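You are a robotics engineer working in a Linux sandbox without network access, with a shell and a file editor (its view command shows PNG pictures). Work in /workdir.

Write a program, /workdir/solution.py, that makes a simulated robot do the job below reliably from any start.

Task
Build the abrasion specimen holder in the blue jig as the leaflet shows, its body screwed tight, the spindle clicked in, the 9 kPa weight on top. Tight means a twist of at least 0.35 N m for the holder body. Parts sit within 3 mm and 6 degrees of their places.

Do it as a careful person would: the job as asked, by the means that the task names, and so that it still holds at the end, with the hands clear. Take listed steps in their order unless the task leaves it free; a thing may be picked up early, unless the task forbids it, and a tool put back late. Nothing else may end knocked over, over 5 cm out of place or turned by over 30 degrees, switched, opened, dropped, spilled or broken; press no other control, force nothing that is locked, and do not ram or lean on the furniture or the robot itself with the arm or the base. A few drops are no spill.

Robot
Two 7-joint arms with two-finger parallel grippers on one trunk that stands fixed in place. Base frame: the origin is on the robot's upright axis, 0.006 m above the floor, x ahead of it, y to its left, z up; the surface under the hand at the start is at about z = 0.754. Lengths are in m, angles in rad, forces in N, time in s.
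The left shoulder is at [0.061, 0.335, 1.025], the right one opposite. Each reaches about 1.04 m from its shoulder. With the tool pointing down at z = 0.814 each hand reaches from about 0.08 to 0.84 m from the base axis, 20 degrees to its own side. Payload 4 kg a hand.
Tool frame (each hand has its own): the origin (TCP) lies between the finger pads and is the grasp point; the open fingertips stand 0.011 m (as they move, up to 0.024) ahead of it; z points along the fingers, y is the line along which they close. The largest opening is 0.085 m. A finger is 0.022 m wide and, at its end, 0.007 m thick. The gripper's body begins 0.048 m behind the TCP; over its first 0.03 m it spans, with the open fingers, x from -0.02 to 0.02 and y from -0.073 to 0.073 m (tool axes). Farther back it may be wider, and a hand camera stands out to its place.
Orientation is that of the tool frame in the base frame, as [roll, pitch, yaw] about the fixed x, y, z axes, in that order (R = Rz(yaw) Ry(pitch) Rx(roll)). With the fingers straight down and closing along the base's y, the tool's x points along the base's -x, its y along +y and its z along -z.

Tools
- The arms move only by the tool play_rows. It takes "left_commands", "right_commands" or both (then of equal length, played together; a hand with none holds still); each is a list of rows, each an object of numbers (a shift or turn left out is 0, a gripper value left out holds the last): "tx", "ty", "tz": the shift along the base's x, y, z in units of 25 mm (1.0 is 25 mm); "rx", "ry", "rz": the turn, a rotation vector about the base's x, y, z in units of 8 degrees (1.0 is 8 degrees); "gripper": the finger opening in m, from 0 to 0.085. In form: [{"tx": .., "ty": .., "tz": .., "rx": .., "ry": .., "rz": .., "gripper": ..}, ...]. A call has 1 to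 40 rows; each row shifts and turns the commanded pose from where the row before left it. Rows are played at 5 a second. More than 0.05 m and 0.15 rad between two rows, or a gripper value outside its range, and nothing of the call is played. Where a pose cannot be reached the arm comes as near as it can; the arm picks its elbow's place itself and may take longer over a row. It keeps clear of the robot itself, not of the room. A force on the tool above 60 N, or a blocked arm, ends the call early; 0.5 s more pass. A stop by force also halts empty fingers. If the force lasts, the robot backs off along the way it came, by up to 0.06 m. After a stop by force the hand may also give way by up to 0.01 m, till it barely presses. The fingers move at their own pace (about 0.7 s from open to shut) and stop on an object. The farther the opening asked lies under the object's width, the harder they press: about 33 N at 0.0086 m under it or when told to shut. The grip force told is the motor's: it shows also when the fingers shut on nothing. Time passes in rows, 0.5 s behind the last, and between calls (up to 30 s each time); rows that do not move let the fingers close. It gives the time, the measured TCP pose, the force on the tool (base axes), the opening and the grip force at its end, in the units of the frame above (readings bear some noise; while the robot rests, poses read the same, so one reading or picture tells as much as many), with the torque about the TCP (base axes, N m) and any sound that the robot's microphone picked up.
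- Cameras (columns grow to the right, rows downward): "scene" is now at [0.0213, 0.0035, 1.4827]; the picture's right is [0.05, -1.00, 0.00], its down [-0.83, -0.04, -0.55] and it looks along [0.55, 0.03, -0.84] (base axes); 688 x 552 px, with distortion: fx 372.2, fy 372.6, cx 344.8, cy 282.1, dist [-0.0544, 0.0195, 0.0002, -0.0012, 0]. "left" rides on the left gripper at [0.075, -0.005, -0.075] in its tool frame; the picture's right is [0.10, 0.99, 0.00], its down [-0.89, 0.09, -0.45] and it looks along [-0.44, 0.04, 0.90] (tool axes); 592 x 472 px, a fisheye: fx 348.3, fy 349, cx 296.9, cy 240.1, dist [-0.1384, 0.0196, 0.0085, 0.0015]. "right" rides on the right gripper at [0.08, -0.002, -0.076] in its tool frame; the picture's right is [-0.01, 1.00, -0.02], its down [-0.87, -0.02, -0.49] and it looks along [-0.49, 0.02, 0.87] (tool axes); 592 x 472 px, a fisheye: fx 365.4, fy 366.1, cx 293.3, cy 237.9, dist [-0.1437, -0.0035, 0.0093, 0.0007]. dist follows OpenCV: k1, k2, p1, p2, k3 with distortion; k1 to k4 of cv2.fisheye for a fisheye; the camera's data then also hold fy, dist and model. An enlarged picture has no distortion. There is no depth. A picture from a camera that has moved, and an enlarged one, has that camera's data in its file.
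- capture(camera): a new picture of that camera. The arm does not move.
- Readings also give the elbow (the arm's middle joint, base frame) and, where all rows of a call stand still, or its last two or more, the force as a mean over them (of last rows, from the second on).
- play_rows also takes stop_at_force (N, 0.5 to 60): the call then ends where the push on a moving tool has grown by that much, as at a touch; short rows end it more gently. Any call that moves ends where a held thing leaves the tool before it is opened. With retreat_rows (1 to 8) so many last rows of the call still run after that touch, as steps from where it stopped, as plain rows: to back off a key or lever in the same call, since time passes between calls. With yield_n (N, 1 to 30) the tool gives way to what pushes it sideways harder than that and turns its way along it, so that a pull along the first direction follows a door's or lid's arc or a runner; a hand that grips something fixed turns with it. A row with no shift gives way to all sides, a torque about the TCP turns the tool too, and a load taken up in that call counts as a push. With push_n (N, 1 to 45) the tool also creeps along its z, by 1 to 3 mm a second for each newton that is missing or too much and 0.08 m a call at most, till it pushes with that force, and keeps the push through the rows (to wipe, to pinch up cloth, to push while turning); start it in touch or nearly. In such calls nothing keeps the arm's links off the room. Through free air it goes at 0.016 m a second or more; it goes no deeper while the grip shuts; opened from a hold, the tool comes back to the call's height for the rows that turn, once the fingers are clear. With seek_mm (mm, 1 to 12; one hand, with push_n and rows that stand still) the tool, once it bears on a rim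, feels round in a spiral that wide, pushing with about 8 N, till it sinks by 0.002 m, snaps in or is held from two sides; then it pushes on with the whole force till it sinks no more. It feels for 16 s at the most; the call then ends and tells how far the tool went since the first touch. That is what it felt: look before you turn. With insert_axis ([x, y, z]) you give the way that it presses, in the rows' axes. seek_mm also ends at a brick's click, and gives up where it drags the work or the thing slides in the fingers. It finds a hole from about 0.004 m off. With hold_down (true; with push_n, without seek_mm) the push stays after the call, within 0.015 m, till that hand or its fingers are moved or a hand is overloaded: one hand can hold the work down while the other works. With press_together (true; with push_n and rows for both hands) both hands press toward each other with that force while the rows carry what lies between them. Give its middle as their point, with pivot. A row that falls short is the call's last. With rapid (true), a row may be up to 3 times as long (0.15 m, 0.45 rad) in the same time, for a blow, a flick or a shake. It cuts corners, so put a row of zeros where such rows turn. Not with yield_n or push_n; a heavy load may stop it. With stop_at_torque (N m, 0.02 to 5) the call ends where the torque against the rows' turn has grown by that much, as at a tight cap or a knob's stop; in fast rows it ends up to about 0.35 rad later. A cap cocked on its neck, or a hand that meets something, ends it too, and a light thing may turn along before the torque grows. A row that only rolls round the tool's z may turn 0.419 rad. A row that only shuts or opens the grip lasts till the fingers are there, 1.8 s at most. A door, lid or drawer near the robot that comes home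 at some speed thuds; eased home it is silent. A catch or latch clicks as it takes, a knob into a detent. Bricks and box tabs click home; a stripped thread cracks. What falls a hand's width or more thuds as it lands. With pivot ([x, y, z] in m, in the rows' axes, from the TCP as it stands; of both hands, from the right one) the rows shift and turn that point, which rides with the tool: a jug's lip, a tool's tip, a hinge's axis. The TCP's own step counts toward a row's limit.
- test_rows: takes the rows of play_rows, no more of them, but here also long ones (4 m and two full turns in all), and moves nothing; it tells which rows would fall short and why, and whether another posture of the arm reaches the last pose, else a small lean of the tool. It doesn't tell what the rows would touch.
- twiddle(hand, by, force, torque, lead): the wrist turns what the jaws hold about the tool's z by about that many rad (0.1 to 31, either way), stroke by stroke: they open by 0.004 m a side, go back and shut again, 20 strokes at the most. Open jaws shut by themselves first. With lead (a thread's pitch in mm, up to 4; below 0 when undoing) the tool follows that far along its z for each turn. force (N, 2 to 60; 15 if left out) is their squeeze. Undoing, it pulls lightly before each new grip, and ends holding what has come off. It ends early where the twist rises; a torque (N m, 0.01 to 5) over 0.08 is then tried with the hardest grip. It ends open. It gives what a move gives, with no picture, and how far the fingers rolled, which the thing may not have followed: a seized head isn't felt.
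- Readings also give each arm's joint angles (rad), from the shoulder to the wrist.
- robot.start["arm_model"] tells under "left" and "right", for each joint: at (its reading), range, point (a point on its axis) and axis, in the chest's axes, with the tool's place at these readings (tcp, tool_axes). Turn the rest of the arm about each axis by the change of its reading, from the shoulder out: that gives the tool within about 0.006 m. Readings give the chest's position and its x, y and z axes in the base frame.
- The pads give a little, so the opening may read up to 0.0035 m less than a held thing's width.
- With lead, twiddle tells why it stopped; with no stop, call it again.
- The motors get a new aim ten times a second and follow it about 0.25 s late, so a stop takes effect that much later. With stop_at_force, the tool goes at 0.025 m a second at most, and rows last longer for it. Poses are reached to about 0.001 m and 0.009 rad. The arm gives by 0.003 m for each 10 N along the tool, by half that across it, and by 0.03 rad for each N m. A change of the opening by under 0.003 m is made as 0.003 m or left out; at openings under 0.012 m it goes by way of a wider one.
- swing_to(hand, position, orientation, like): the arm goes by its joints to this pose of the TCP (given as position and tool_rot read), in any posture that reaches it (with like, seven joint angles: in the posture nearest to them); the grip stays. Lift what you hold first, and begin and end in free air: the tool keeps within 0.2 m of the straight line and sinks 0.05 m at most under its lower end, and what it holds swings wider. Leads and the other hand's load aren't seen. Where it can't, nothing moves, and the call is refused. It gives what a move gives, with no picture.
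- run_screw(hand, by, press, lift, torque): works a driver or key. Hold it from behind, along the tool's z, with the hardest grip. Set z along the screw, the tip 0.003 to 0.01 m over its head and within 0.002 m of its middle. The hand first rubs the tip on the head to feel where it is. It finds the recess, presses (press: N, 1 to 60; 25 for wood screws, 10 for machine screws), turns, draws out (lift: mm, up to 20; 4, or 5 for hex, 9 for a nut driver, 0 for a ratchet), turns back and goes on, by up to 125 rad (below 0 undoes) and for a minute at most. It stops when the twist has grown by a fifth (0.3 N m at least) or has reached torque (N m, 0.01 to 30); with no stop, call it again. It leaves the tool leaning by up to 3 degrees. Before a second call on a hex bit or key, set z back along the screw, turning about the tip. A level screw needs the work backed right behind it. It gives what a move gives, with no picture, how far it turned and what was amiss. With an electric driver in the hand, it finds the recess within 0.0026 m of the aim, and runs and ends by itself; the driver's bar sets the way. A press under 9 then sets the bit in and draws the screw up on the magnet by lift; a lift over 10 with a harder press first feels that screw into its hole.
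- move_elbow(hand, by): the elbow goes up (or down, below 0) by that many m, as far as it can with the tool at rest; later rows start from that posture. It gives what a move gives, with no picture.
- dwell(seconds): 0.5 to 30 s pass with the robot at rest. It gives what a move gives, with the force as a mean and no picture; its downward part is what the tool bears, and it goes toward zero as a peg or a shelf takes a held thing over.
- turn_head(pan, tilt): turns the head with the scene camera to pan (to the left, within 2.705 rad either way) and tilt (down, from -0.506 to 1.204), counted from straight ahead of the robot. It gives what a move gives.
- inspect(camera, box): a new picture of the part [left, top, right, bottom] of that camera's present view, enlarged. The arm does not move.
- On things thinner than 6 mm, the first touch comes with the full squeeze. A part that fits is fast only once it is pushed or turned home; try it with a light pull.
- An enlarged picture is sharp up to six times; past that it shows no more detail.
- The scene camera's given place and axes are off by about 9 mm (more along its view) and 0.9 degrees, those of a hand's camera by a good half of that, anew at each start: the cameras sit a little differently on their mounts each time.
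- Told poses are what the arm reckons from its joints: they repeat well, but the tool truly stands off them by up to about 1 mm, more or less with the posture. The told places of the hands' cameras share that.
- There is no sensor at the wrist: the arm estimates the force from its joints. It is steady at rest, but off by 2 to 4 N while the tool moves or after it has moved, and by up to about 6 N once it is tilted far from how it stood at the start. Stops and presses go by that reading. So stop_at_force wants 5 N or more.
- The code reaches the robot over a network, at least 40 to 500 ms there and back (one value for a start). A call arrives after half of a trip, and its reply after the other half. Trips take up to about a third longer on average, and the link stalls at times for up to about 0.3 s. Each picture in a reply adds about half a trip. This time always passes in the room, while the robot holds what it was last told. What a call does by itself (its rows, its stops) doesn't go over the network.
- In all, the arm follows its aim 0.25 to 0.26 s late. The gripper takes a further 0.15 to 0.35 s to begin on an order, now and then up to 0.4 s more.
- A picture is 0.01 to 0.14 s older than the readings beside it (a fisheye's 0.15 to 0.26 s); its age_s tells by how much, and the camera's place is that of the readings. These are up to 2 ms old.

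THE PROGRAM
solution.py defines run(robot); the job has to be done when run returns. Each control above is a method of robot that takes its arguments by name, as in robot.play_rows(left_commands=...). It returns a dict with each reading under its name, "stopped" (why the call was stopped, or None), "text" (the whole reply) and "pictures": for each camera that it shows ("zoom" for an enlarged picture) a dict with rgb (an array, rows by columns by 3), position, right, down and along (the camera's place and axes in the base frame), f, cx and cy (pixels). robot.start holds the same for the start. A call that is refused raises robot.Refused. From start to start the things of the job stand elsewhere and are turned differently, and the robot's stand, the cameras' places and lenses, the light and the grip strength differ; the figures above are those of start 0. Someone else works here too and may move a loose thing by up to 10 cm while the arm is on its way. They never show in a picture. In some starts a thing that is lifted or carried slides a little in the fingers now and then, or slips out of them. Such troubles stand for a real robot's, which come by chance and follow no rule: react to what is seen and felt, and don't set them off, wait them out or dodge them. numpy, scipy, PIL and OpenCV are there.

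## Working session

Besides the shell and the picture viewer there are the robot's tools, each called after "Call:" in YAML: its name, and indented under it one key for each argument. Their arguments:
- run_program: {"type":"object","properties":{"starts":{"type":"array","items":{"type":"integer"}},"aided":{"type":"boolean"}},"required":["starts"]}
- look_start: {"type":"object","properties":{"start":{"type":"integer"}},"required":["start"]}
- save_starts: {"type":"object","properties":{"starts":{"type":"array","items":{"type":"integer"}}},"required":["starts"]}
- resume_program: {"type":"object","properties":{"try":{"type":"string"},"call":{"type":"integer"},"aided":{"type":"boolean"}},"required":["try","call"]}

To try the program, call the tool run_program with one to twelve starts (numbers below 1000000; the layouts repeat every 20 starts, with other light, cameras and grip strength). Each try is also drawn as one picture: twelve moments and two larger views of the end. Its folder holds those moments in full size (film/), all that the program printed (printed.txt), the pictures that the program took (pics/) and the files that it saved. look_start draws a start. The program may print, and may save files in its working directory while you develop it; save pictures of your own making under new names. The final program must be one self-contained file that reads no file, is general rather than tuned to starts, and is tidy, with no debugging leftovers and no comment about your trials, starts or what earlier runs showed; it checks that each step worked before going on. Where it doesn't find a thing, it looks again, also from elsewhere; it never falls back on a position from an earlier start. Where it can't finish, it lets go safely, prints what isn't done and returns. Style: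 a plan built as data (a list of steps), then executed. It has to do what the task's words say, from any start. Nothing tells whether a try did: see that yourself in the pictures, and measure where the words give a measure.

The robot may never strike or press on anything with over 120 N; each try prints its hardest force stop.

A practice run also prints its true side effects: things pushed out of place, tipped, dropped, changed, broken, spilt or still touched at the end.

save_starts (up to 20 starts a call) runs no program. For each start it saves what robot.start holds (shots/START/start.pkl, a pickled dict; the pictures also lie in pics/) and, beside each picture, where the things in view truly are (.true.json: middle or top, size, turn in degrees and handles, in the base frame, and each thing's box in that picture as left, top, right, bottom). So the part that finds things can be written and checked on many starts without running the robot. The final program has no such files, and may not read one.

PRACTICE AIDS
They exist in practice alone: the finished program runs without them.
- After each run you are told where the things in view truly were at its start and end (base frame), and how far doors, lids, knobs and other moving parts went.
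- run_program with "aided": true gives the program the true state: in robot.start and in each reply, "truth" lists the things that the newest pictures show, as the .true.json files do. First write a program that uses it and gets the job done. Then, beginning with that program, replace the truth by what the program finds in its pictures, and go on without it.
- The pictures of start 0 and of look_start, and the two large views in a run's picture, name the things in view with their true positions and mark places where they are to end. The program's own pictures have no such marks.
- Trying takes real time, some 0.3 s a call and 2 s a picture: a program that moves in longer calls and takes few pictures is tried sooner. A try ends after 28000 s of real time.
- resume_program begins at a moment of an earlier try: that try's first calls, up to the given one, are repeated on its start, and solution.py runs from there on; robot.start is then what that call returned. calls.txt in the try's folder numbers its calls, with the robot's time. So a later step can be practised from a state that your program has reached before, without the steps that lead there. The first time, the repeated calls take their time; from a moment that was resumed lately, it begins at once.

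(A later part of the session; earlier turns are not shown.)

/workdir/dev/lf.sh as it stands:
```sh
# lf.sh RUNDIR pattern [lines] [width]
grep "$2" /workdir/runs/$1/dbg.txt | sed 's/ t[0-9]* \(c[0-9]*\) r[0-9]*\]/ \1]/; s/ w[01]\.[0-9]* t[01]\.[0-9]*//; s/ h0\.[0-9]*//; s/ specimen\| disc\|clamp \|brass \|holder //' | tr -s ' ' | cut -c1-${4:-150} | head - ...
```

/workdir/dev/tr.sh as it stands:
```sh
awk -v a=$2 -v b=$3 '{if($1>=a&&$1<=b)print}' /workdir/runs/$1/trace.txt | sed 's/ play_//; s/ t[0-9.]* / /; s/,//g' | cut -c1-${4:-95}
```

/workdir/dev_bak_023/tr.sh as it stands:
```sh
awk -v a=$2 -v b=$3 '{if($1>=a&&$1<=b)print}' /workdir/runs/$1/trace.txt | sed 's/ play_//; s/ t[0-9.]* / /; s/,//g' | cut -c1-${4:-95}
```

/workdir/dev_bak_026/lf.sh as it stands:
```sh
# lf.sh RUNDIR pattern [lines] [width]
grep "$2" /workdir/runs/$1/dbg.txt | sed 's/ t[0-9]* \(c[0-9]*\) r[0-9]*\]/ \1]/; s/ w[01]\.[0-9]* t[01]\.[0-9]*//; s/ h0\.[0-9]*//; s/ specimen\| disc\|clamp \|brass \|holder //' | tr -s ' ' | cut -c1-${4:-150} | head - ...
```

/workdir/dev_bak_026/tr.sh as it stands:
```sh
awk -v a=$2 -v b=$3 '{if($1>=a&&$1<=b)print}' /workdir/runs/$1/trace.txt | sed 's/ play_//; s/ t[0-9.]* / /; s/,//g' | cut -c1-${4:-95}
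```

```bash
cd /workdir && sh dev/lf.sh 034_start59 "outline\|call\|SETB\|grasp\|check\|measure" 40 130 | tail -n +13
```

```text
[87 c7] grasp right roll 0.93 lean -0.30 at 5 awk 1.65 
[95 c8] measure cloth m0.89 at [ 563.1 -168.2 727.8] tilt 0.0 err [ 0.1 -0.2 -0.4] ttilt 180
[95 c8] grasp right roll 0.93 lean -0.30 at 5 awk 1.85 
[99 c9] call {'stop_at_force': 7} ['stopped in row 6 (right hand): force']
[101 c9] SETBACK the cloth had to be slid out into the open first ['lay_in', 'fetch']
[112 c9] check False cloth m0.68 at [585.8 -65.5 741.9] tilt 0.1 off [ 0.32 -0.95 0.01]
[119 c10] grasp right roll 2.05 lean -0.00 at 2 awk 0.58 
[127 c10] measure cloth m0.87 at [ 511.6 -147.3 727.9] tilt 0.0
[127 c10] grasp right roll 2.05 lean -0.00 at 2 awk 0.59 
[136 c10] outline False 0.00
[136 c10] SETBACK the cloth is not seen between the fingers ['lay_in', 'fetch', 'see_in_hand']
[138 c10] outline False 0.00
[148 c11] check False cloth m0.66 at [585.4 -65.3 742. ] tilt 0.0 err [73.4 81.7 13.9] ttilt 180 off [-0.05 -0.71 0.15]
[155 c12] grasp right roll 1.18 lean -0.00 at 2 awk 1.02 
[163 c12] measure cloth m0.89 at [ 511.8 -147.2 727.9] tilt 0.0 err [-0.2 -0.2 -0.3] ttilt 180
[163 c12] grasp right roll 1.18 lean -0.00 at 2 awk 1.02 
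[173 c12] call {} ['stopped in row 6 (right hand): the held thing left the tool']
[173 c12] SETBACK stopped in row 6 (right hand): the held thing left the tool; the commanded pose is now the measured one ['lay_in
[175 c12] outline False 0.01
[185 c13] check False cloth m0.65 at [585.5 -65.4 741.9] tilt 0.0 err [74.5 82.6 13.7] ttilt 180 off [-0.04 -0.8 0.03]
[192 c14] grasp left roll 1.79 lean -0.15 at 3 awk 1.35 
[200 c14] measure cloth m0.93 at [ 510.7 -148.3 727.8] tilt 0.0 err [-0.3 -0.3 -0.4] ttilt 180
[200 c15] grasp left roll -1.52 lean 0.15 at 4 awk 1.38 
[212 c15] call {'stop_at_force': 7} ['stopped in row 6 (left hand): force']
[214 c15] SETBACK the cloth had to be slid out into the open first ['lay_in', 'fetch']
[225 c15] check False cloth m0.64 at [585.4 -65.6 742. ] tilt 0.0 err [110.4 46.4 13.8] ttilt 180 off [-0.11 -1.03 0.07]
```

```bash
cd /workdir && wc -l dev/[a-f]_*.py && sh dev/tr.sh 034_start59 120 180 200
```

```text
  178 dev/a_geo.py
  340 dev/b_model.py
  213 dev/c_find.py
  279 dev/d_arm.py
  356 dev/e_bench.py
  429 dev/f_steps.py
 1795 total
120 r 35 [565.4 -85.5 965.4] [-3.138 0.0 2.443] F [-1.6 -1.7 -0.1] g 0.0552 q [0.03 0.84 -0.94 1.15 0.65 1.45 1.57]
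121 r 7 [563.3 -86.6 800.0] [3.134 0.0 2.442] F [-0.8 -0.4 -0.2] g 0.0552 q [0.03 1.01 -0.84 1.39 0.79 1.08 1.44]
123 r 3 [563.4 -87.0 835.2] [3.134 0.0 2.442] F [-0.1 -0.4 -0.9] g 0.0552 q [0.02 0.96 -0.86 1.36 0.75 1.14 1.47]
124 r 4 [511.6 -148.1 835.5] [3.134 0.0 2.442] F [-0.5 -1.0 -0.5] g 0.0552 q [-0.13 0.85 -0.88 1.65 0.75 1.01 1.44]
125 r 3 [511.7 -147.9 835.3] [3.134 0.0 2.442] F [-0.7 -1.0 -0.6] g 0.0552 q [-0.13 0.85 -0.88 1.65 0.75 1.01 1.44]
126 r 14 [512.0 -148.3 779.7] [3.134 0.0 2.442] F [-1.1 -1.0 0.5] g 0.0552 q [-0.1 0.94 -0.83 1.69 0.85 0.91 1.37]
128 r 8 [511.1 -147.6 754.4] [3.134 0.0 2.442] F [-2.4 -1.1 0.2] g 0.0552 q [-0.09 0.97 -0.79 1.7 0.88 0.86 1.34]
129 r 2 [511.2 -147.2 754.5] [3.134 0.0 2.442] F [-1.7 -0.8 0.4] g 0.0552 q [-0.08 0.97 -0.79 1.7 0.88 0.86 1.34]
130 r 2 [511.3 -147.3 753.4] [3.134 0.0 2.442] F [-2.1 -0.7 0.6] g 0.0552 q [-0.08 0.98 -0.78 1.7 0.89 0.85 1.34]
131 r 2 [512.3 -147.3 753.4] [3.134 0.0 2.442] F [-2.3 -0.6 0.3] g 0.0451 q [-0.08 0.98 -0.78 1.7 0.88 0.86 1.34]
132 r 8 [511.9 -147.0 749.8] [3.138 0.0 2.442] F [-2.0 -0.8 4.2] g 0.0451 q [-0.08 0.98 -0.78 1.7 0.89 0.85 1.34]
133 r 2 [510.9 -147.7 749.8] [-3.142 0.0 2.442] F [-2.9 -0.4 5.3] g 0.0428 q [-0.08 0.98 -0.78 1.7 0.89 0.86 1.34]
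134 r 2 [510.7 -148.3 750.6] [-3.138 -0.002 2.442] F [-4.1 -2.6 7.4] g 0.0393 q [-0.08 0.98 -0.78 1.69 0.88 0.86 1.34]
135 r 7 [512.0 -147.3 756.9] [3.14 -0.004 2.442] F [-2.0 -0.5 0.5] g 0.0389 q [-0.08 0.97 -0.79 1.69 0.87 0.87 1.35]
137 l 2 [359.9 449.7 1130.5] [3.14 0.393 1.904] F [-1.0 1.2 1.1] g 0.0853 q [-0.58 0.08 0.16 1.58 -0.37 1.64 -1.16]
139 r 2 [511.9 -147.3 756.8] [3.14 -0.004 2.442] F [-2.1 -0.6 0.5] g 0.0508 q [-0.08 0.97 -0.79 1.69 0.87 0.87 1.35]
140 r 5 [512.1 -147.5 857.6] [3.137 -0.001 2.443] F [0.1 0.5 -0.9] g 0.0508 q [-0.14 0.82 -0.91 1.62 0.72 1.06 1.47]
141 r 9 [511.6 -147.3 1132.1] [3.137 -0.001 2.443] F [0.3 0.4 -1.0] g 0.0508 q [-0.11 0.6 -1.06 1.02 0.52 1.77 1.69]
142 r 35 [359.6 -451.6 1131.8] [3.142 0.401 -1.907] F [-0.3 -1.3 -0.7] g 0.0853 q [-0.92 0.1 -0.2 1.56 -0.35 1.64 -1.18]
146 r 18 [585.2 -65.1 966.6] [3.136 0.007 0.005] F [-0.3 -0.6 0.0] g 0.0853 q [0.19 0.82 -0.66 1.01 0.47 1.45 -0.74]
147 r 4 [585.5 -65.5 897.3] [3.136 0.007 0.004] F [-1.5 -0.3 -0.1] g 0.0853 q [0.17 0.88 -0.66 1.14 0.51 1.28 -0.78]
149 r 5 [585.5 -66.3 997.5] [3.131 0.012 0.003] F [-2.7 -0.1 -0.6] g 0.0853 q [0.21 0.81 -0.66 0.93 0.46 1.54 -0.71]
150 r 6 [582.0 -69.2 1131.8] [3.128 0.016 0.003] F [-0.5 -1.0 0.1] g 0.0853 q [0.35 0.84 -0.63 0.37 0.5 2.01 -0.58]
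151 r 19 [359.3 -451.4 1131.2] [3.138 0.408 -1.911] F [-1.3 -1.8 -0.3] g 0.0853 q [-0.93 0.1 -0.21 1.57 -0.36 1.64 -1.18]
156 r 29 [432.3 -148.4 890.8] [3.14 0.007 1.574] F [0.1 -1.0 0.1] g 0.0544 q [-0.11 0.59 -0.84 1.83 0.54 0.97 0.61]
157 r 5 [431.9 -149.5 800.2] [3.14 0.007 1.572] F [-0.5 -0.5 -0.2] g 0.0544 q [-0.02 0.74 -0.71 1.93 0.71 0.74 0.46]
159 r 3 [432.1 -149.5 840.2] [3.14 0.007 1.572] F [-2.3 -0.5 -0.9] g 0.0544 q [-0.07 0.67 -0.78 1.9 0.63 0.84 0.52]
160 r 5 [513.1 -147.8 839.6] [3.14 -0.002 1.572] F [-0.8 -0.8 0.1] g 0.0544 q [-0.07 0.79 -0.75 1.64 0.63 0.97 0.67]
161 r 3 [513.1 -147.3 834.6] [3.14 -0.002 1.572] F [-0.7 -0.9 0.4] g 0.0544 q [-0.06 0.8 -0.75 1.64 0.64 0.96 0.66]
162 r 14 [512.2 -147.0 779.4] [3.14 -0.002 1.572] F [0.2 -1.0 -0.7] g 0.0544 q [-0.04 0.88 -0.69 1.68 0.72 0.84 0.6]
164 r 8 [512.0 -147.1 754.1] [3.14 -0.002 1.572] F [0.0 -1.5 -0.6] g 0.0544 q [-0.02 0.92 -0.66 1.7 0.75 0.79 0.57]
165 r 2 [512.0 -147.0 753.2] [3.14 -0.002 1.572] F [-0.1 -1.0 -0.3] g 0.0544 q [-0.01 0.93 -0.65 1.7 0.76 0.79 0.57]
166 r 2 [512.0 -147.0 753.2] [3.14 -0.002 1.572] F [0.1 -0.8 -0.3] g 0.0544 q [-0.01 0.92 -0.65 1.7 0.76 0.79 0.57]
167 r 2 [512.0 -147.2 754.3] [3.14 -0.002 1.572] F [-0.2 -1.5 -0.1] g 0.0544 q [-0.02 0.92 -0.66 1.7 0.75 0.79 0.57]
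168 r 2 [511.9 -147.1 754.2] [3.14 -0.002 1.572] F [-0.2 -1.3 0.1] g 0.0544 q [-0.02 0.92 -0.66 1.7 0.75 0.79 0.57]
169 r 2 [511.8 -147.1 753.2] [3.14 -0.002 1.572] F [-0.7 -1.3 0.0] g 0.0451 q [-0.01 0.92 -0.65 1.7 0.76 0.79 0.57]
170 r 8 [512.4 -147.3 749.7] [-3.142 -0.002 1.572] F [-0.8 -0.7 2.5] g 0.0456 q [-0.01 0.93 -0.65 1.69 0.76 0.78 0.57]
171 r 2 [512.5 -147.5 750.0] [-3.142 -0.002 1.572] F [-0.9 0.9 4.0] g 0.0428 q [-0.01 0.93 -0.65 1.69 0.76 0.78 0.57]
172 r 2 [511.7 -147.1 750.5] [3.138 0.0 1.572] F [-2.3 -0.6 4.6] g 0.0397 q [-0.01 0.93 -0.65 1.7 0.76 0.78 0.56]
173 r 7 [511.9 -147.6 756.2] [3.14 0.0 1.572] F [-0.5 -0.1 -1.0] g 0.0288 q [-0.01 0.92 -0.66 1.7 0.75 0.79 0.57]
174 l 2 [359.9 449.8 1130.5] [3.14 0.393 1.904] F [-0.5 1.6 2.6] g 0.0853 q [-0.58 0.08 0.16 1.58 -0.37 1.64 -1.16]
176 r 2 [511.9 -147.6 756.1] [3.14 0.0 1.572] F [-0.4 0.0 -1.0] g 0.0508 q [-0.01 0.92 -0.66 1.7 0.75 0.79 0.57]
177 r 5 [511.9 -147.6 856.7] [3.14 -0.002 1.572] F [-0.8 -0.6 -0.8] g 0.0508 q [-0.08 0.76 -0.77 1.62 0.61 1.0 0.68]
178 r 9 [511.9 -147.5 1132.1] [3.14 -0.002 1.572] F [-1.2 -1.0 0.5] g 0.0508 q [-0.04 0.55 -0.88 1.02 0.42 1.74 0.89]
179 r 29 [360.0 -450.6 1131.8] [3.141 0.404 -1.914] F [-0.4 -1.6 0.1] g 0.0853 q [-0.86 0.09 -0.13 1.57 -0.36 1.64 -1.18]
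```

```bash
cd /workdir && cat dev/f_steps.py
```

```text
# ---------------------------------------------------------------- getting ready

# wrist roll, height over the jig and shift to the side of each view that calibrates a hand's camera
CALIBRATION_VIEWS = ((2.4, 0.2, 0.08), (2.4, 0.2, -0.08), (2.4, 0.1, 0.0), (0.9, 0.13, 0.0),
                     (-0.9, 0.13, 0.0), (-2.4, 0.2, 0.06), (-2.4, 0.1, 0.0))


def find_jig(bench, _):
    for rough in spot_jig(bench.stand_back())[:4]:
        views = [camera.look_at(rough, 0.04) for camera in bench.cameras]
        jig = jig_from(views, rough)
        if jig.proven:
            bench.jig = jig
            for camera, view in zip(bench.cameras, views):
                align(view, jig)
                camera.zoom_gains = white_balance(view, jig)
            return
    bench.vantage = next(bench.vantages)
    raise Setback("the jig is nowhere to be seen")


def calibrate(bench, arm):
    """Fit the hand camera's mount and the jig to views from all round, and take the jig's height by touch."""
    jig, views = bench.jig, []
    for roll, height, aside in CALIBRATION_VIEWS:
        axes = tool_axes(bearing(jig.foot - arm.shoulder) + arm.side * roll)
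        pose = Tool(jig.foot + UP * height + axes @ [0.7 * abs(aside), aside, 0], axes)
        bench.travel(arm, arm.within_reach(bench.cleared(arm.within_reach(pose))))
        views.append(arm.look_at(jig, 0.025))
    arm.mount[:] = 0
    jig = fit(jig_from(views, jig), views, leeway(aside=10, up=10, yaw=0.1, wide=0.1, tall=0.06),
              mount_leeway=MOUNT_LEEWAY, reaches=(14, 10, 7, 5, 3.5, 2.5, 1.6, 1.0, 0.7, 0.5, 0.5))
    if not jig.proven:
        raise Setback(f"the {arm.name} camera's views of the jig do not agree")
    _, touch = bench.easiest(arm, [Tool(jig.foot + UP * tip_lead(0.02), tool_axes(h), 0.02) for h in HEADINGS])
    bench.travel(arm, touch.raised(0.025))
    if not arm.go(touch.raised(-0.02), pace=1.2 * MM, stop_at_force=7):
        raise Setback("the floor of the jig's pocket was not felt")
    error = arm.tool.position[2] - touch.position[2]
    arm.mount[:3] += UP * error @ views[-1].camera()[1]
    return jig.raised(error)


def calibrate_hands(bench, _):
    for arm in sorted(bench.arms, key=lambda a: apart(a.shoulder, bench.jig.foot)):
        if arm not in bench.offsets and arm.spare_reach(Tool(bench.jig.foot + UP * 0.12, tool_axes(0))) > 0:
            bench.survey()
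            jig = calibrate(bench, arm)
            if not bench.offsets:
                bench.jig = replace(jig, tall=1.0)
                bench.stand_back()
                for camera in bench.cameras:
                    if camera is not arm:
                        align(camera.look_at(jig, 0.04), jig)
            bench.offsets[arm] = jig.foot - bench.jig.foot


def take_stock(bench, _):
    """Find all parts now, so that the hands keep clear of them; one that is missed is sought again in its turn."""
    bench.survey()
    for part in dict.fromkeys(step.part for step in PLAN if step.part):
        try:
            bench.find(part)
        except Setback as setback:
            print(f"Taking stock: {setback}.")
        if not all(arm.is_at(bench.parked(arm)) for arm in bench.arms):
            bench.survey()


# ---------------------------------------------------------------- handling parts

def fetch(bench, part):
    """Find the part and lift it; returns the arm that holds it, and its stopover if it needs one."""
    bench.survey()
    bench.link.sounds.clear()
    guess = bench.find(part)
    stopover = bench.stopover(part, guess)
    arm, grasp = bench.choose_grasp(part, guess, bench.offsets, stopover)
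    thing = bench.measure(arm, part, guess, grasp)
    arm, grasp = bench.choose_grasp(part, thing, [arm], stopover)
    width = part.width * thing.wide * MM
    over = grasp.over(thing, 0.004)
    if not arm.tool.is_near(over, 0.07, 0.2):
        bench.travel(arm, grasp.over(thing, 0.03))
    arm.approach(over, grip=over.opening)
    arm.settle(over)
    if part.soft and thing.foot[2] < bench.table + 0.016 and (abs(over.axes[2, 0]) > 0.1 or bench.balks_near(over) > 2):
        drag_clear(bench, arm, part, thing)
        raise Setback(f"the {part.shape.name} had to be slid out into the open first")
    if part.soft:
        arm.grip(width + 4.8 * MM)
        arm.go(grasp, pace=MM, stop_at_force=7)
        arm.grip(width + 1.6 * MM)
        arm.grip(width - 1.6 * MM)
    else:
        arm.approach(grasp)
        arm.settle(grasp)
        arm.grip(width - 0.01)
    held = arm.tool.holding(thing.righted() if part.soft else thing)
    arm.held = replace(held, foot=held.foot * [1, 0, 1]) if part.soft else held
    arm.balked.append(grasp)
    if not feels_held(arm, part):
        raise Setback(f"the fingers did not close on the {part.shape.name}")
    arm.move(arm.tool.raised(0.009 if part.soft else 0.02), pace=0.002 if part.soft else 0.004)
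    see_in_hand(bench, arm, part)
    if part.soft and abs(disc_outline(arm, part)[1]) > 0.055 + 0.03 * bench.balks_near(grasp):
        arm.go(grasp, pace=2 * MM, stop_at_force=7)
        release(arm, part)
        raise Setback(f"the {part.shape.name} hung askew between the fingers")
    arm.balked.remove(grasp)
    bench.clutter.remove(thing)
    return arm, stopover


def drag_clear(bench, arm, part, disc):
    """Slide a fallen disc with the shut fingertips to where an upright hand can pinch it."""
    def cost(place):
        bare = bench.clutter.bare[bench.clutter.index(np.vstack([place.hull(), (place.hull() + disc.hull()) / 2]))]
        return bench.easiest(arm, bench.grasp_poses(part, place, 0.0))[0] - 2 * bare.mean()

    place = min((disc.shifted(shift).resting(bench.table) for shift in 0.055 * circle(16)), key=cost)
    arm.grip(0.0)
    arm.go(arm.tool.raised(-0.02), pace=MM, stop_at_force=7)
    arm.go(arm.tool.shifted(at_height(place.foot - disc.foot, -MM)), pace=3 * MM, stop_at_force=20)
    arm.go(arm.tool.raised(0.05), pace=0.01)
    bench.places[part.shape] = place


def feels_held(arm, part):
    if part.soft:
        return arm.read("grasp_force") < 10 and arm.held.top[2] < tip_lead(arm.tool.opening) + MM
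    return abs(arm.tool.opening - part.width * arm.held.wide * MM) < 4.5 * MM


def disc_outline(arm, part):
    """Whether a soft disc shows between the fingers, and how skewed it is there; a skewed one is about to fall."""
    view, radius = arm.look_at(arm.load, 0.02), arm.held.radius
    points = plane_grid(at_height(arm.held.top, tip_lead(arm.tool.opening) - 7 * MM), 0.035, 0.5 * MM).reshape(-1, 3)
    points = points[view.sample(view.mask(part.tint), arm.tool.to_base(points)) & (abs(points[:, 1]) < radius)]
    if len(points) * (0.5 * MM)**2 < 0.25 * np.pi * radius**2:
        return False, 0.0
    return points[:, 0].mean() < arm.held.top[0] + 6 * MM, 4 * np.cov(points.T)[0, 1] / radius**2


def see_in_hand(bench, arm, part):
    """Look how the part sits between the fingers now; returns whether it has slid."""
    if part.soft:
        if not disc_outline(arm, part)[0]:
            raise Setback(f"the {part.shape.name} is not seen between the fingers")
        return False
    expected, built = arm.load, bench.built(arm)
    view = arm.look_at(expected, 0.02)
    seen = fit(expected, [view], leeway(aside=1, up=0.3, tilt=0.005, yaw=0.02), built)
    tipped = [expected.turned(arm.tool.axes[:, 1] * angle, arm.tool.position).raised(rise)
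              for angle in np.linspace(-0.24, 0.24, 9) for rise in np.linspace(-0.009, 0.006, 6)]
    slid = best(slide(thing, view, 0.012, built) for thing in tipped)
    slid = fit(slid, [view], leeway(aside=2, up=2, tilt=0.04, yaw=0.05), built)
    if slid.match > seen.match + 0.05:
        seen = slid
    if seen.match < 0.8 * part.shape.proof:
        raise Setback(f"the {part.shape.name} is not seen between the fingers")
    arm.held = arm.tool.holding(seen)
    return np.linalg.norm(seen.foot - expected.foot) > 2 * MM


def line_up(bench, arm, part):
    """Bring the held part just over its place; returns the pose in which it would be seated."""
    seat, summit = bench.seat(part, arm), bench.summit(arm)
    yaws = seat.yaw + HEADINGS[::6 if part.shape.slabs[0].sides else 1]
    _, seated = bench.easiest(arm, [arm.tool.putting(arm.held, seat.foot, turn(UP * yaw)) for yaw in yaws])
    axes = seated.carrying(arm.held).axes
    for _ in range(4):
        bench.travel(arm, arm.tool.putting(arm.held, summit + UP * 0.02, axes))
        if not see_in_hand(bench, arm, part):
            break
    hover = arm.tool.putting(arm.held, summit + UP * 0.004, axes)
    if part.soft:
        hover = hover.over(bench.in_jig(RING, 0, arm), 1.2 * MM)
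    arm.approach(hover)
    arm.settle(hover, arm.held.foot)
    return arm.tool.putting(arm.held, seat.foot, axes)


def lower(bench, arm, part):
    """Lower the held part till it rests, feeling round for the way in where it stops short."""
    for _ in range(3):
        seated = line_up(bench, arm, part)

        def is_down():
            return arm.tool.position[2] < seated.position[2] + part.slack * MM

        arm.go(seated.raised(-0.004), pace=1.6 * MM, stop_at_force=7)
        if not is_down():
            arm.rest(2, push_n=10, seek_mm=3, insert_axis=[0, 0, -1])
        if is_down():
            return
        arm.move(arm.tool.raised(0.02), pace=0.005)
    raise Setback(f"the {part.shape.name} does not go down into its place")


def release(arm, part):
    for wider in (3.6, 6.0) if part.soft else (max(14.0, 30.0 - part.width),):
        arm.grip(arm.tool.opening + wider * MM)
    arm.held = None
    arm.go(arm.tool.raised(0.05), pace=0.015)


def put_down(bench, arm, part, place):
    poses = [arm.tool.putting(arm.held, place.foot, place.axes @ turn(UP * yaw)) for yaw in np.arange(0, 6.3, 0.03)]
    _, pose = bench.easiest(arm, poses)
    with suppress(Setback):
        bench.travel(arm, pose.raised(0.025))
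    floor = pose.position[2] - (0 if part.soft else 0.02)
    arm.go(arm.tool.raised(floor - arm.tool.position[2]), pace=2 * MM, stop_at_force=7)
    release(arm, part)
    bench.places[part.shape] = place if place.fallen else place.righted().resting(place.hull()[:, 2].min())


def set_in(bench, part):
    arm, stopover = fetch(bench, part)
    if stopover:
        put_down(bench, arm, part, stopover)
        bench.laid_out = stopover
    else:
        lower(bench, arm, part)
        release(arm, part)


def lay_in(bench, part):
    """The fingers do not fit into the ring beside a disc, so they let it go right over the rim."""
    if part.shape not in bench.astray:
        arm, _ = fetch(bench, part)
        line_up(bench, arm, part)
        release(arm, part)
    else:
        nudge_into_ring(bench, part)


def nudge_into_ring(bench, part):
    """Shove a disc that has caught on the rim to the middle, and pat it down."""
    arm = bench.hand_over_jig()
    ring, seat = bench.in_jig(RING, 0, arm), bench.seat(part, arm)
    headings = bearing(bench.astray.pop(part.shape) - ring.foot) + np.array([-0.5, 0.5]) * np.pi
    _, pose = bench.easiest(arm, [Tool(ring.foot, tool_axes(h), 2 * seat.radius).over(ring, 0.8 * MM) for h in headings])
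    reach_down(bench, arm, replace(pose, opening=0.075))
    for opening in np.linspace(0.06, pose.opening, 4):
        arm.grip(opening)
    arm.grip(pose.opening + 0.01)
    arm.move(pose.raised(0.02), pace=0.005)
    arm.grip(0.0)
    arm.settle(pose.raised(0.02))
    down = replace(pose, opening=0.0).over(seat, 0.5 * MM)
    for aside in (0, 4, -4, 0):
        arm.go(down.shifted(down.axes[:, 0] * aside * MM), pace=2 * MM, stop_at_force=9)
    arm.go(pose.raised(0.05), pace=0.01)
    bench.patted.add(part.shape)


def reach_down(bench, arm, pose):
    """Bring the open hand round what is built in the jig."""
    over = max((pose.over(thing, 0.012) for thing in bench.built(arm)), key=lambda p: p.position[2])
    if apart(arm.tool.position, over.position) < 0.01 and arm.tool.is_near(over, 0.1, 0.2):
        arm.approach(over, grip=over.opening)
    else:
        bench.travel(arm, over)
    arm.approach(pose)
    arm.settle(pose)


def click_in(bench, part):
    arm = bench.hand_over_jig()
    reach_down(bench, *bench.choose_grasp(part, bench.seat(part, arm), [arm]))
    arm.grip(0.0)
    for push in (15, 30, 45):
        if not heard_click(bench):
            arm.rest(5, push_n=push, insert_axis=[0, 0, -1])
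    arm.ease_off()
    release(arm, part)


def free_sector(bench, arm, part):
    """The pose from which the hand can turn the part farthest clockwise, that angle, and what speaks against it."""
    thing = bench.seat(part, arm)
    poses = [bench.grasp_pose(part, thing, bearing(thing.foot - arm.shoulder) + roll) for roll in np.arange(-2.6, 2.65, 0.1)]
    costs = ndimage.maximum_filter1d([bench.awkwardness(arm, pose) for pose in poses], 11, mode="constant", cval=np.inf)
    runs, _ = ndimage.label(costs <= costs.min() + 0.08)
    longest = np.flatnonzero(runs == np.bincount(runs, runs > 0).argmax())
    return poses[min(longest[-1] + 5, len(poses) - 1)], 0.1 * (len(longest) + 9), costs.min()


def screw_tight(bench, part):
    arm, start, sweep, _ = min(((arm, *free_sector(bench, arm, part)) for arm in bench.offsets),
                               key=lambda o: o[3] - 0.1 * o[2] + apart(o[0].tool.position, bench.jig.foot))
    reach_down(bench, arm, start)
    width = part.width * bench.jig.wide * MM

    def stroke(angle, pace, torque):
        """Grip, turn clockwise, let go and turn back; returns whether the twist rose to the torque."""
        arm.grip(width - 0.01)
        resisted, turned = arm.spin(-angle, pace, stop_at_torque=torque)
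        arm.grip(width + 0.008)
        arm.spin(-turned, 0.41)
        arm.move(replace(start, opening=arm.tool.opening))
        return resisted

    for _ in range(int(45 / sweep)):
        if stroke(sweep, 0.35, 0.5):
            stroke(1.0, 0.04, 0.75)
            bench.tight = stroke(0.5, 0.04, 0.55)
        if bench.tight:
            break
    arm.move(arm.tool.raised(0.06), pace=0.015)


def let_go(bench, part):
    """Put what a hand still holds back where it came from, open the hands, and look afresh."""
    for arm in bench.arms:
        if arm.held and feels_held(arm, part) and (not part.soft or disc_outline(arm, part)[0]):
            place = bench.places[part.shape]
            put_down(bench, arm, part, place.righted() if part.soft else place)
        arm.held = None
        arm.grip(max(arm.tool.opening + 0.012, 0.03))
    if bench.jig:
        bench.survey()


# ---------------------------------------------------------------- checks

def sits_in_place(bench, part):
    arm = bench.hand_over_jig()
    seat = bench.seat(part, arm)
    view = arm.look_at(seat, 0.02)
    others = [thing for thing in bench.built(arm) if thing.shape is not part.shape]
    seen = fit(seat, [view], leeway(aside=1, up=1, tilt=0.02, yaw=0.03), others)
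    square = np.linalg.norm(seen.middle - seat.middle) < 3 * MM and seen.tilt < 0.09
    return seen.proven and seen.shows_colour(view) and square


def lies_in_ring(bench, part):
    """Whether the disc's colour and edge show it flat on the ring's floor; notes where it has caught if it has.

    One that springs up within the ring after a pat passes too: the insert seats only once it has pressed it flat.
    """
    arm = bench.hand_over_jig()
    jig, ring = bench.built(arm)[:2]
    view = arm.look_at(ring, 0.02)
    seen_ring = fit(ring, [view], leeway(aside=1, yaw=0.03), [jig])
    seat = bench.seat(part, arm).shifted(seen_ring.foot - ring.foot)
    seat = fit(seat, [view], leeway(aside=0.5, up=0.5, tilt=0.01), [seen_ring], reaches=(1.6, 1.0, 0.7))
    floor = seat.to_base(np.vstack([radius * circle(24) for radius in (5, 11, 16)]) + UP * part.shape.height)
    rim = seen_ring.to_base(22 * circle(48) + UP * RING.height)
    on_floor, on_rim = (view.sample(view.mask(part.tint), points)
                        for points in (floor[in_sight(view, floor, [seen_ring])], rim))
    flat = seat.match > 0.8 and on_floor.mean() > 0.9
    if on_rim.mean() < 0.08 and (flat or part.shape in bench.patted and on_floor.mean() > 0.6):
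        return True
    if on_floor.mean() > 0.3:
        bench.astray[part.shape] = np.average(rim, axis=0, weights=on_rim + 1e-6)
    return False


def heard_click(bench):
    return any("snap" in sound or "click" in sound for sound in bench.link.sounds)


# ---------------------------------------------------------------- the plan

@dataclass(frozen=True)
class Step:
    says: str
    do: Callable
    check: Callable
    part: Part = None


DISC_PERCHES = (24, 0, 10, 12)
TRIES = 10

PLAN = [
    Step("find the jig", find_jig, lambda bench, _: bench.jig is not None),
    Step("calibrate the hands on the jig", calibrate_hands, lambda bench, _: bool(bench.offsets)),
    Step("take stock of the parts", take_stock, lambda bench, _: bool(bench.places)),
    Step("seat the clamp ring in the jig", set_in, sits_in_place,
         Part(RING, width=45, grip=8.5, base=JIG, seat=0, tilts=(0.25, 0.5, 1.65))),
    Step("lay the cloth specimen in the ring", lay_in, lies_in_ring,
         Part(CLOTH, width=38, grip=-5, base=RING, seat=2.8, perches=DISC_PERCHES, tint=RED)),
    Step("lay the foam disc on the cloth", lay_in, lies_in_ring,
         Part(FOAM, width=38, grip=-5, base=CLOTH, seat=1.5, perches=DISC_PERCHES, rival=INSERT, tint=DEEP_YELLOW)),
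    Step("set the brass insert on the foam", set_in, sits_in_place,
         Part(INSERT, width=14, grip=13, base=FOAM, seat=3, tilts=(0.25, 0.5, 2.05))),
    Step("set the holder body on the ring", set_in, sits_in_place,
         Part(BODY, width=56, grip=3, base=RING, seat=14.4, tilts=(0.25, 0.5, 2.13))),
    Step("screw the holder body tight", screw_tight, lambda bench, part: bench.tight and sits_in_place(bench, part),
         Part(BODY, width=56, grip=2, base=RING, seat=10.2)),
    Step("stand the spindle in the body", set_in, sits_in_place,
         Part(SPINDLE, width=8, grip=71.5, base=BODY, seat=27, slack=4, perches=(17, 12, 0),
              tilts=(1.25, 1.54, 1.85), low_grips=(19, 38), laid=-1.54)),
    Step("click the spindle home", click_in, lambda bench, part: heard_click(bench) and sits_in_place(bench, part),
         Part(SPINDLE, width=8, grip=72.5, base=BODY, seat=26.4)),
    Step("put the 9 kPa weight on the spindle", set_in, sits_in_place,
         Part(WEIGHT, width=56, grip=4, base=SPINDLE, seat=69, slack=4, tilts=(0.25, 0.5, 1.57), rival=THICK_WEIGHT)),
]


def carry_out(step, bench):
    """Try a step until its check holds; returns whether it does."""
    for _ in range(TRIES):
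        for action in (step.do, let_go):
            try:
                action(bench, step.part)
                if not step.check(bench, step.part):
                    break
                if step.part:
                    bench.add_to_stack(step.part)
                return True
            except Setback as setback:
                print(f"While trying to {step.says}: {setback}.")
    return False


def run(robot):
    bench = Bench(robot)
    left_over = list(itertools.dropwhile(lambda step: carry_out(step, bench), PLAN))
    try:
        for arm in bench.arms:
            bench.park(arm)
    except Setback as setback:
        print(f"While clearing the hands: {setback}.")
    print("Not done: " + "; ".join(step.says for step in left_over) + "." if left_over else "The holder is built.")
```

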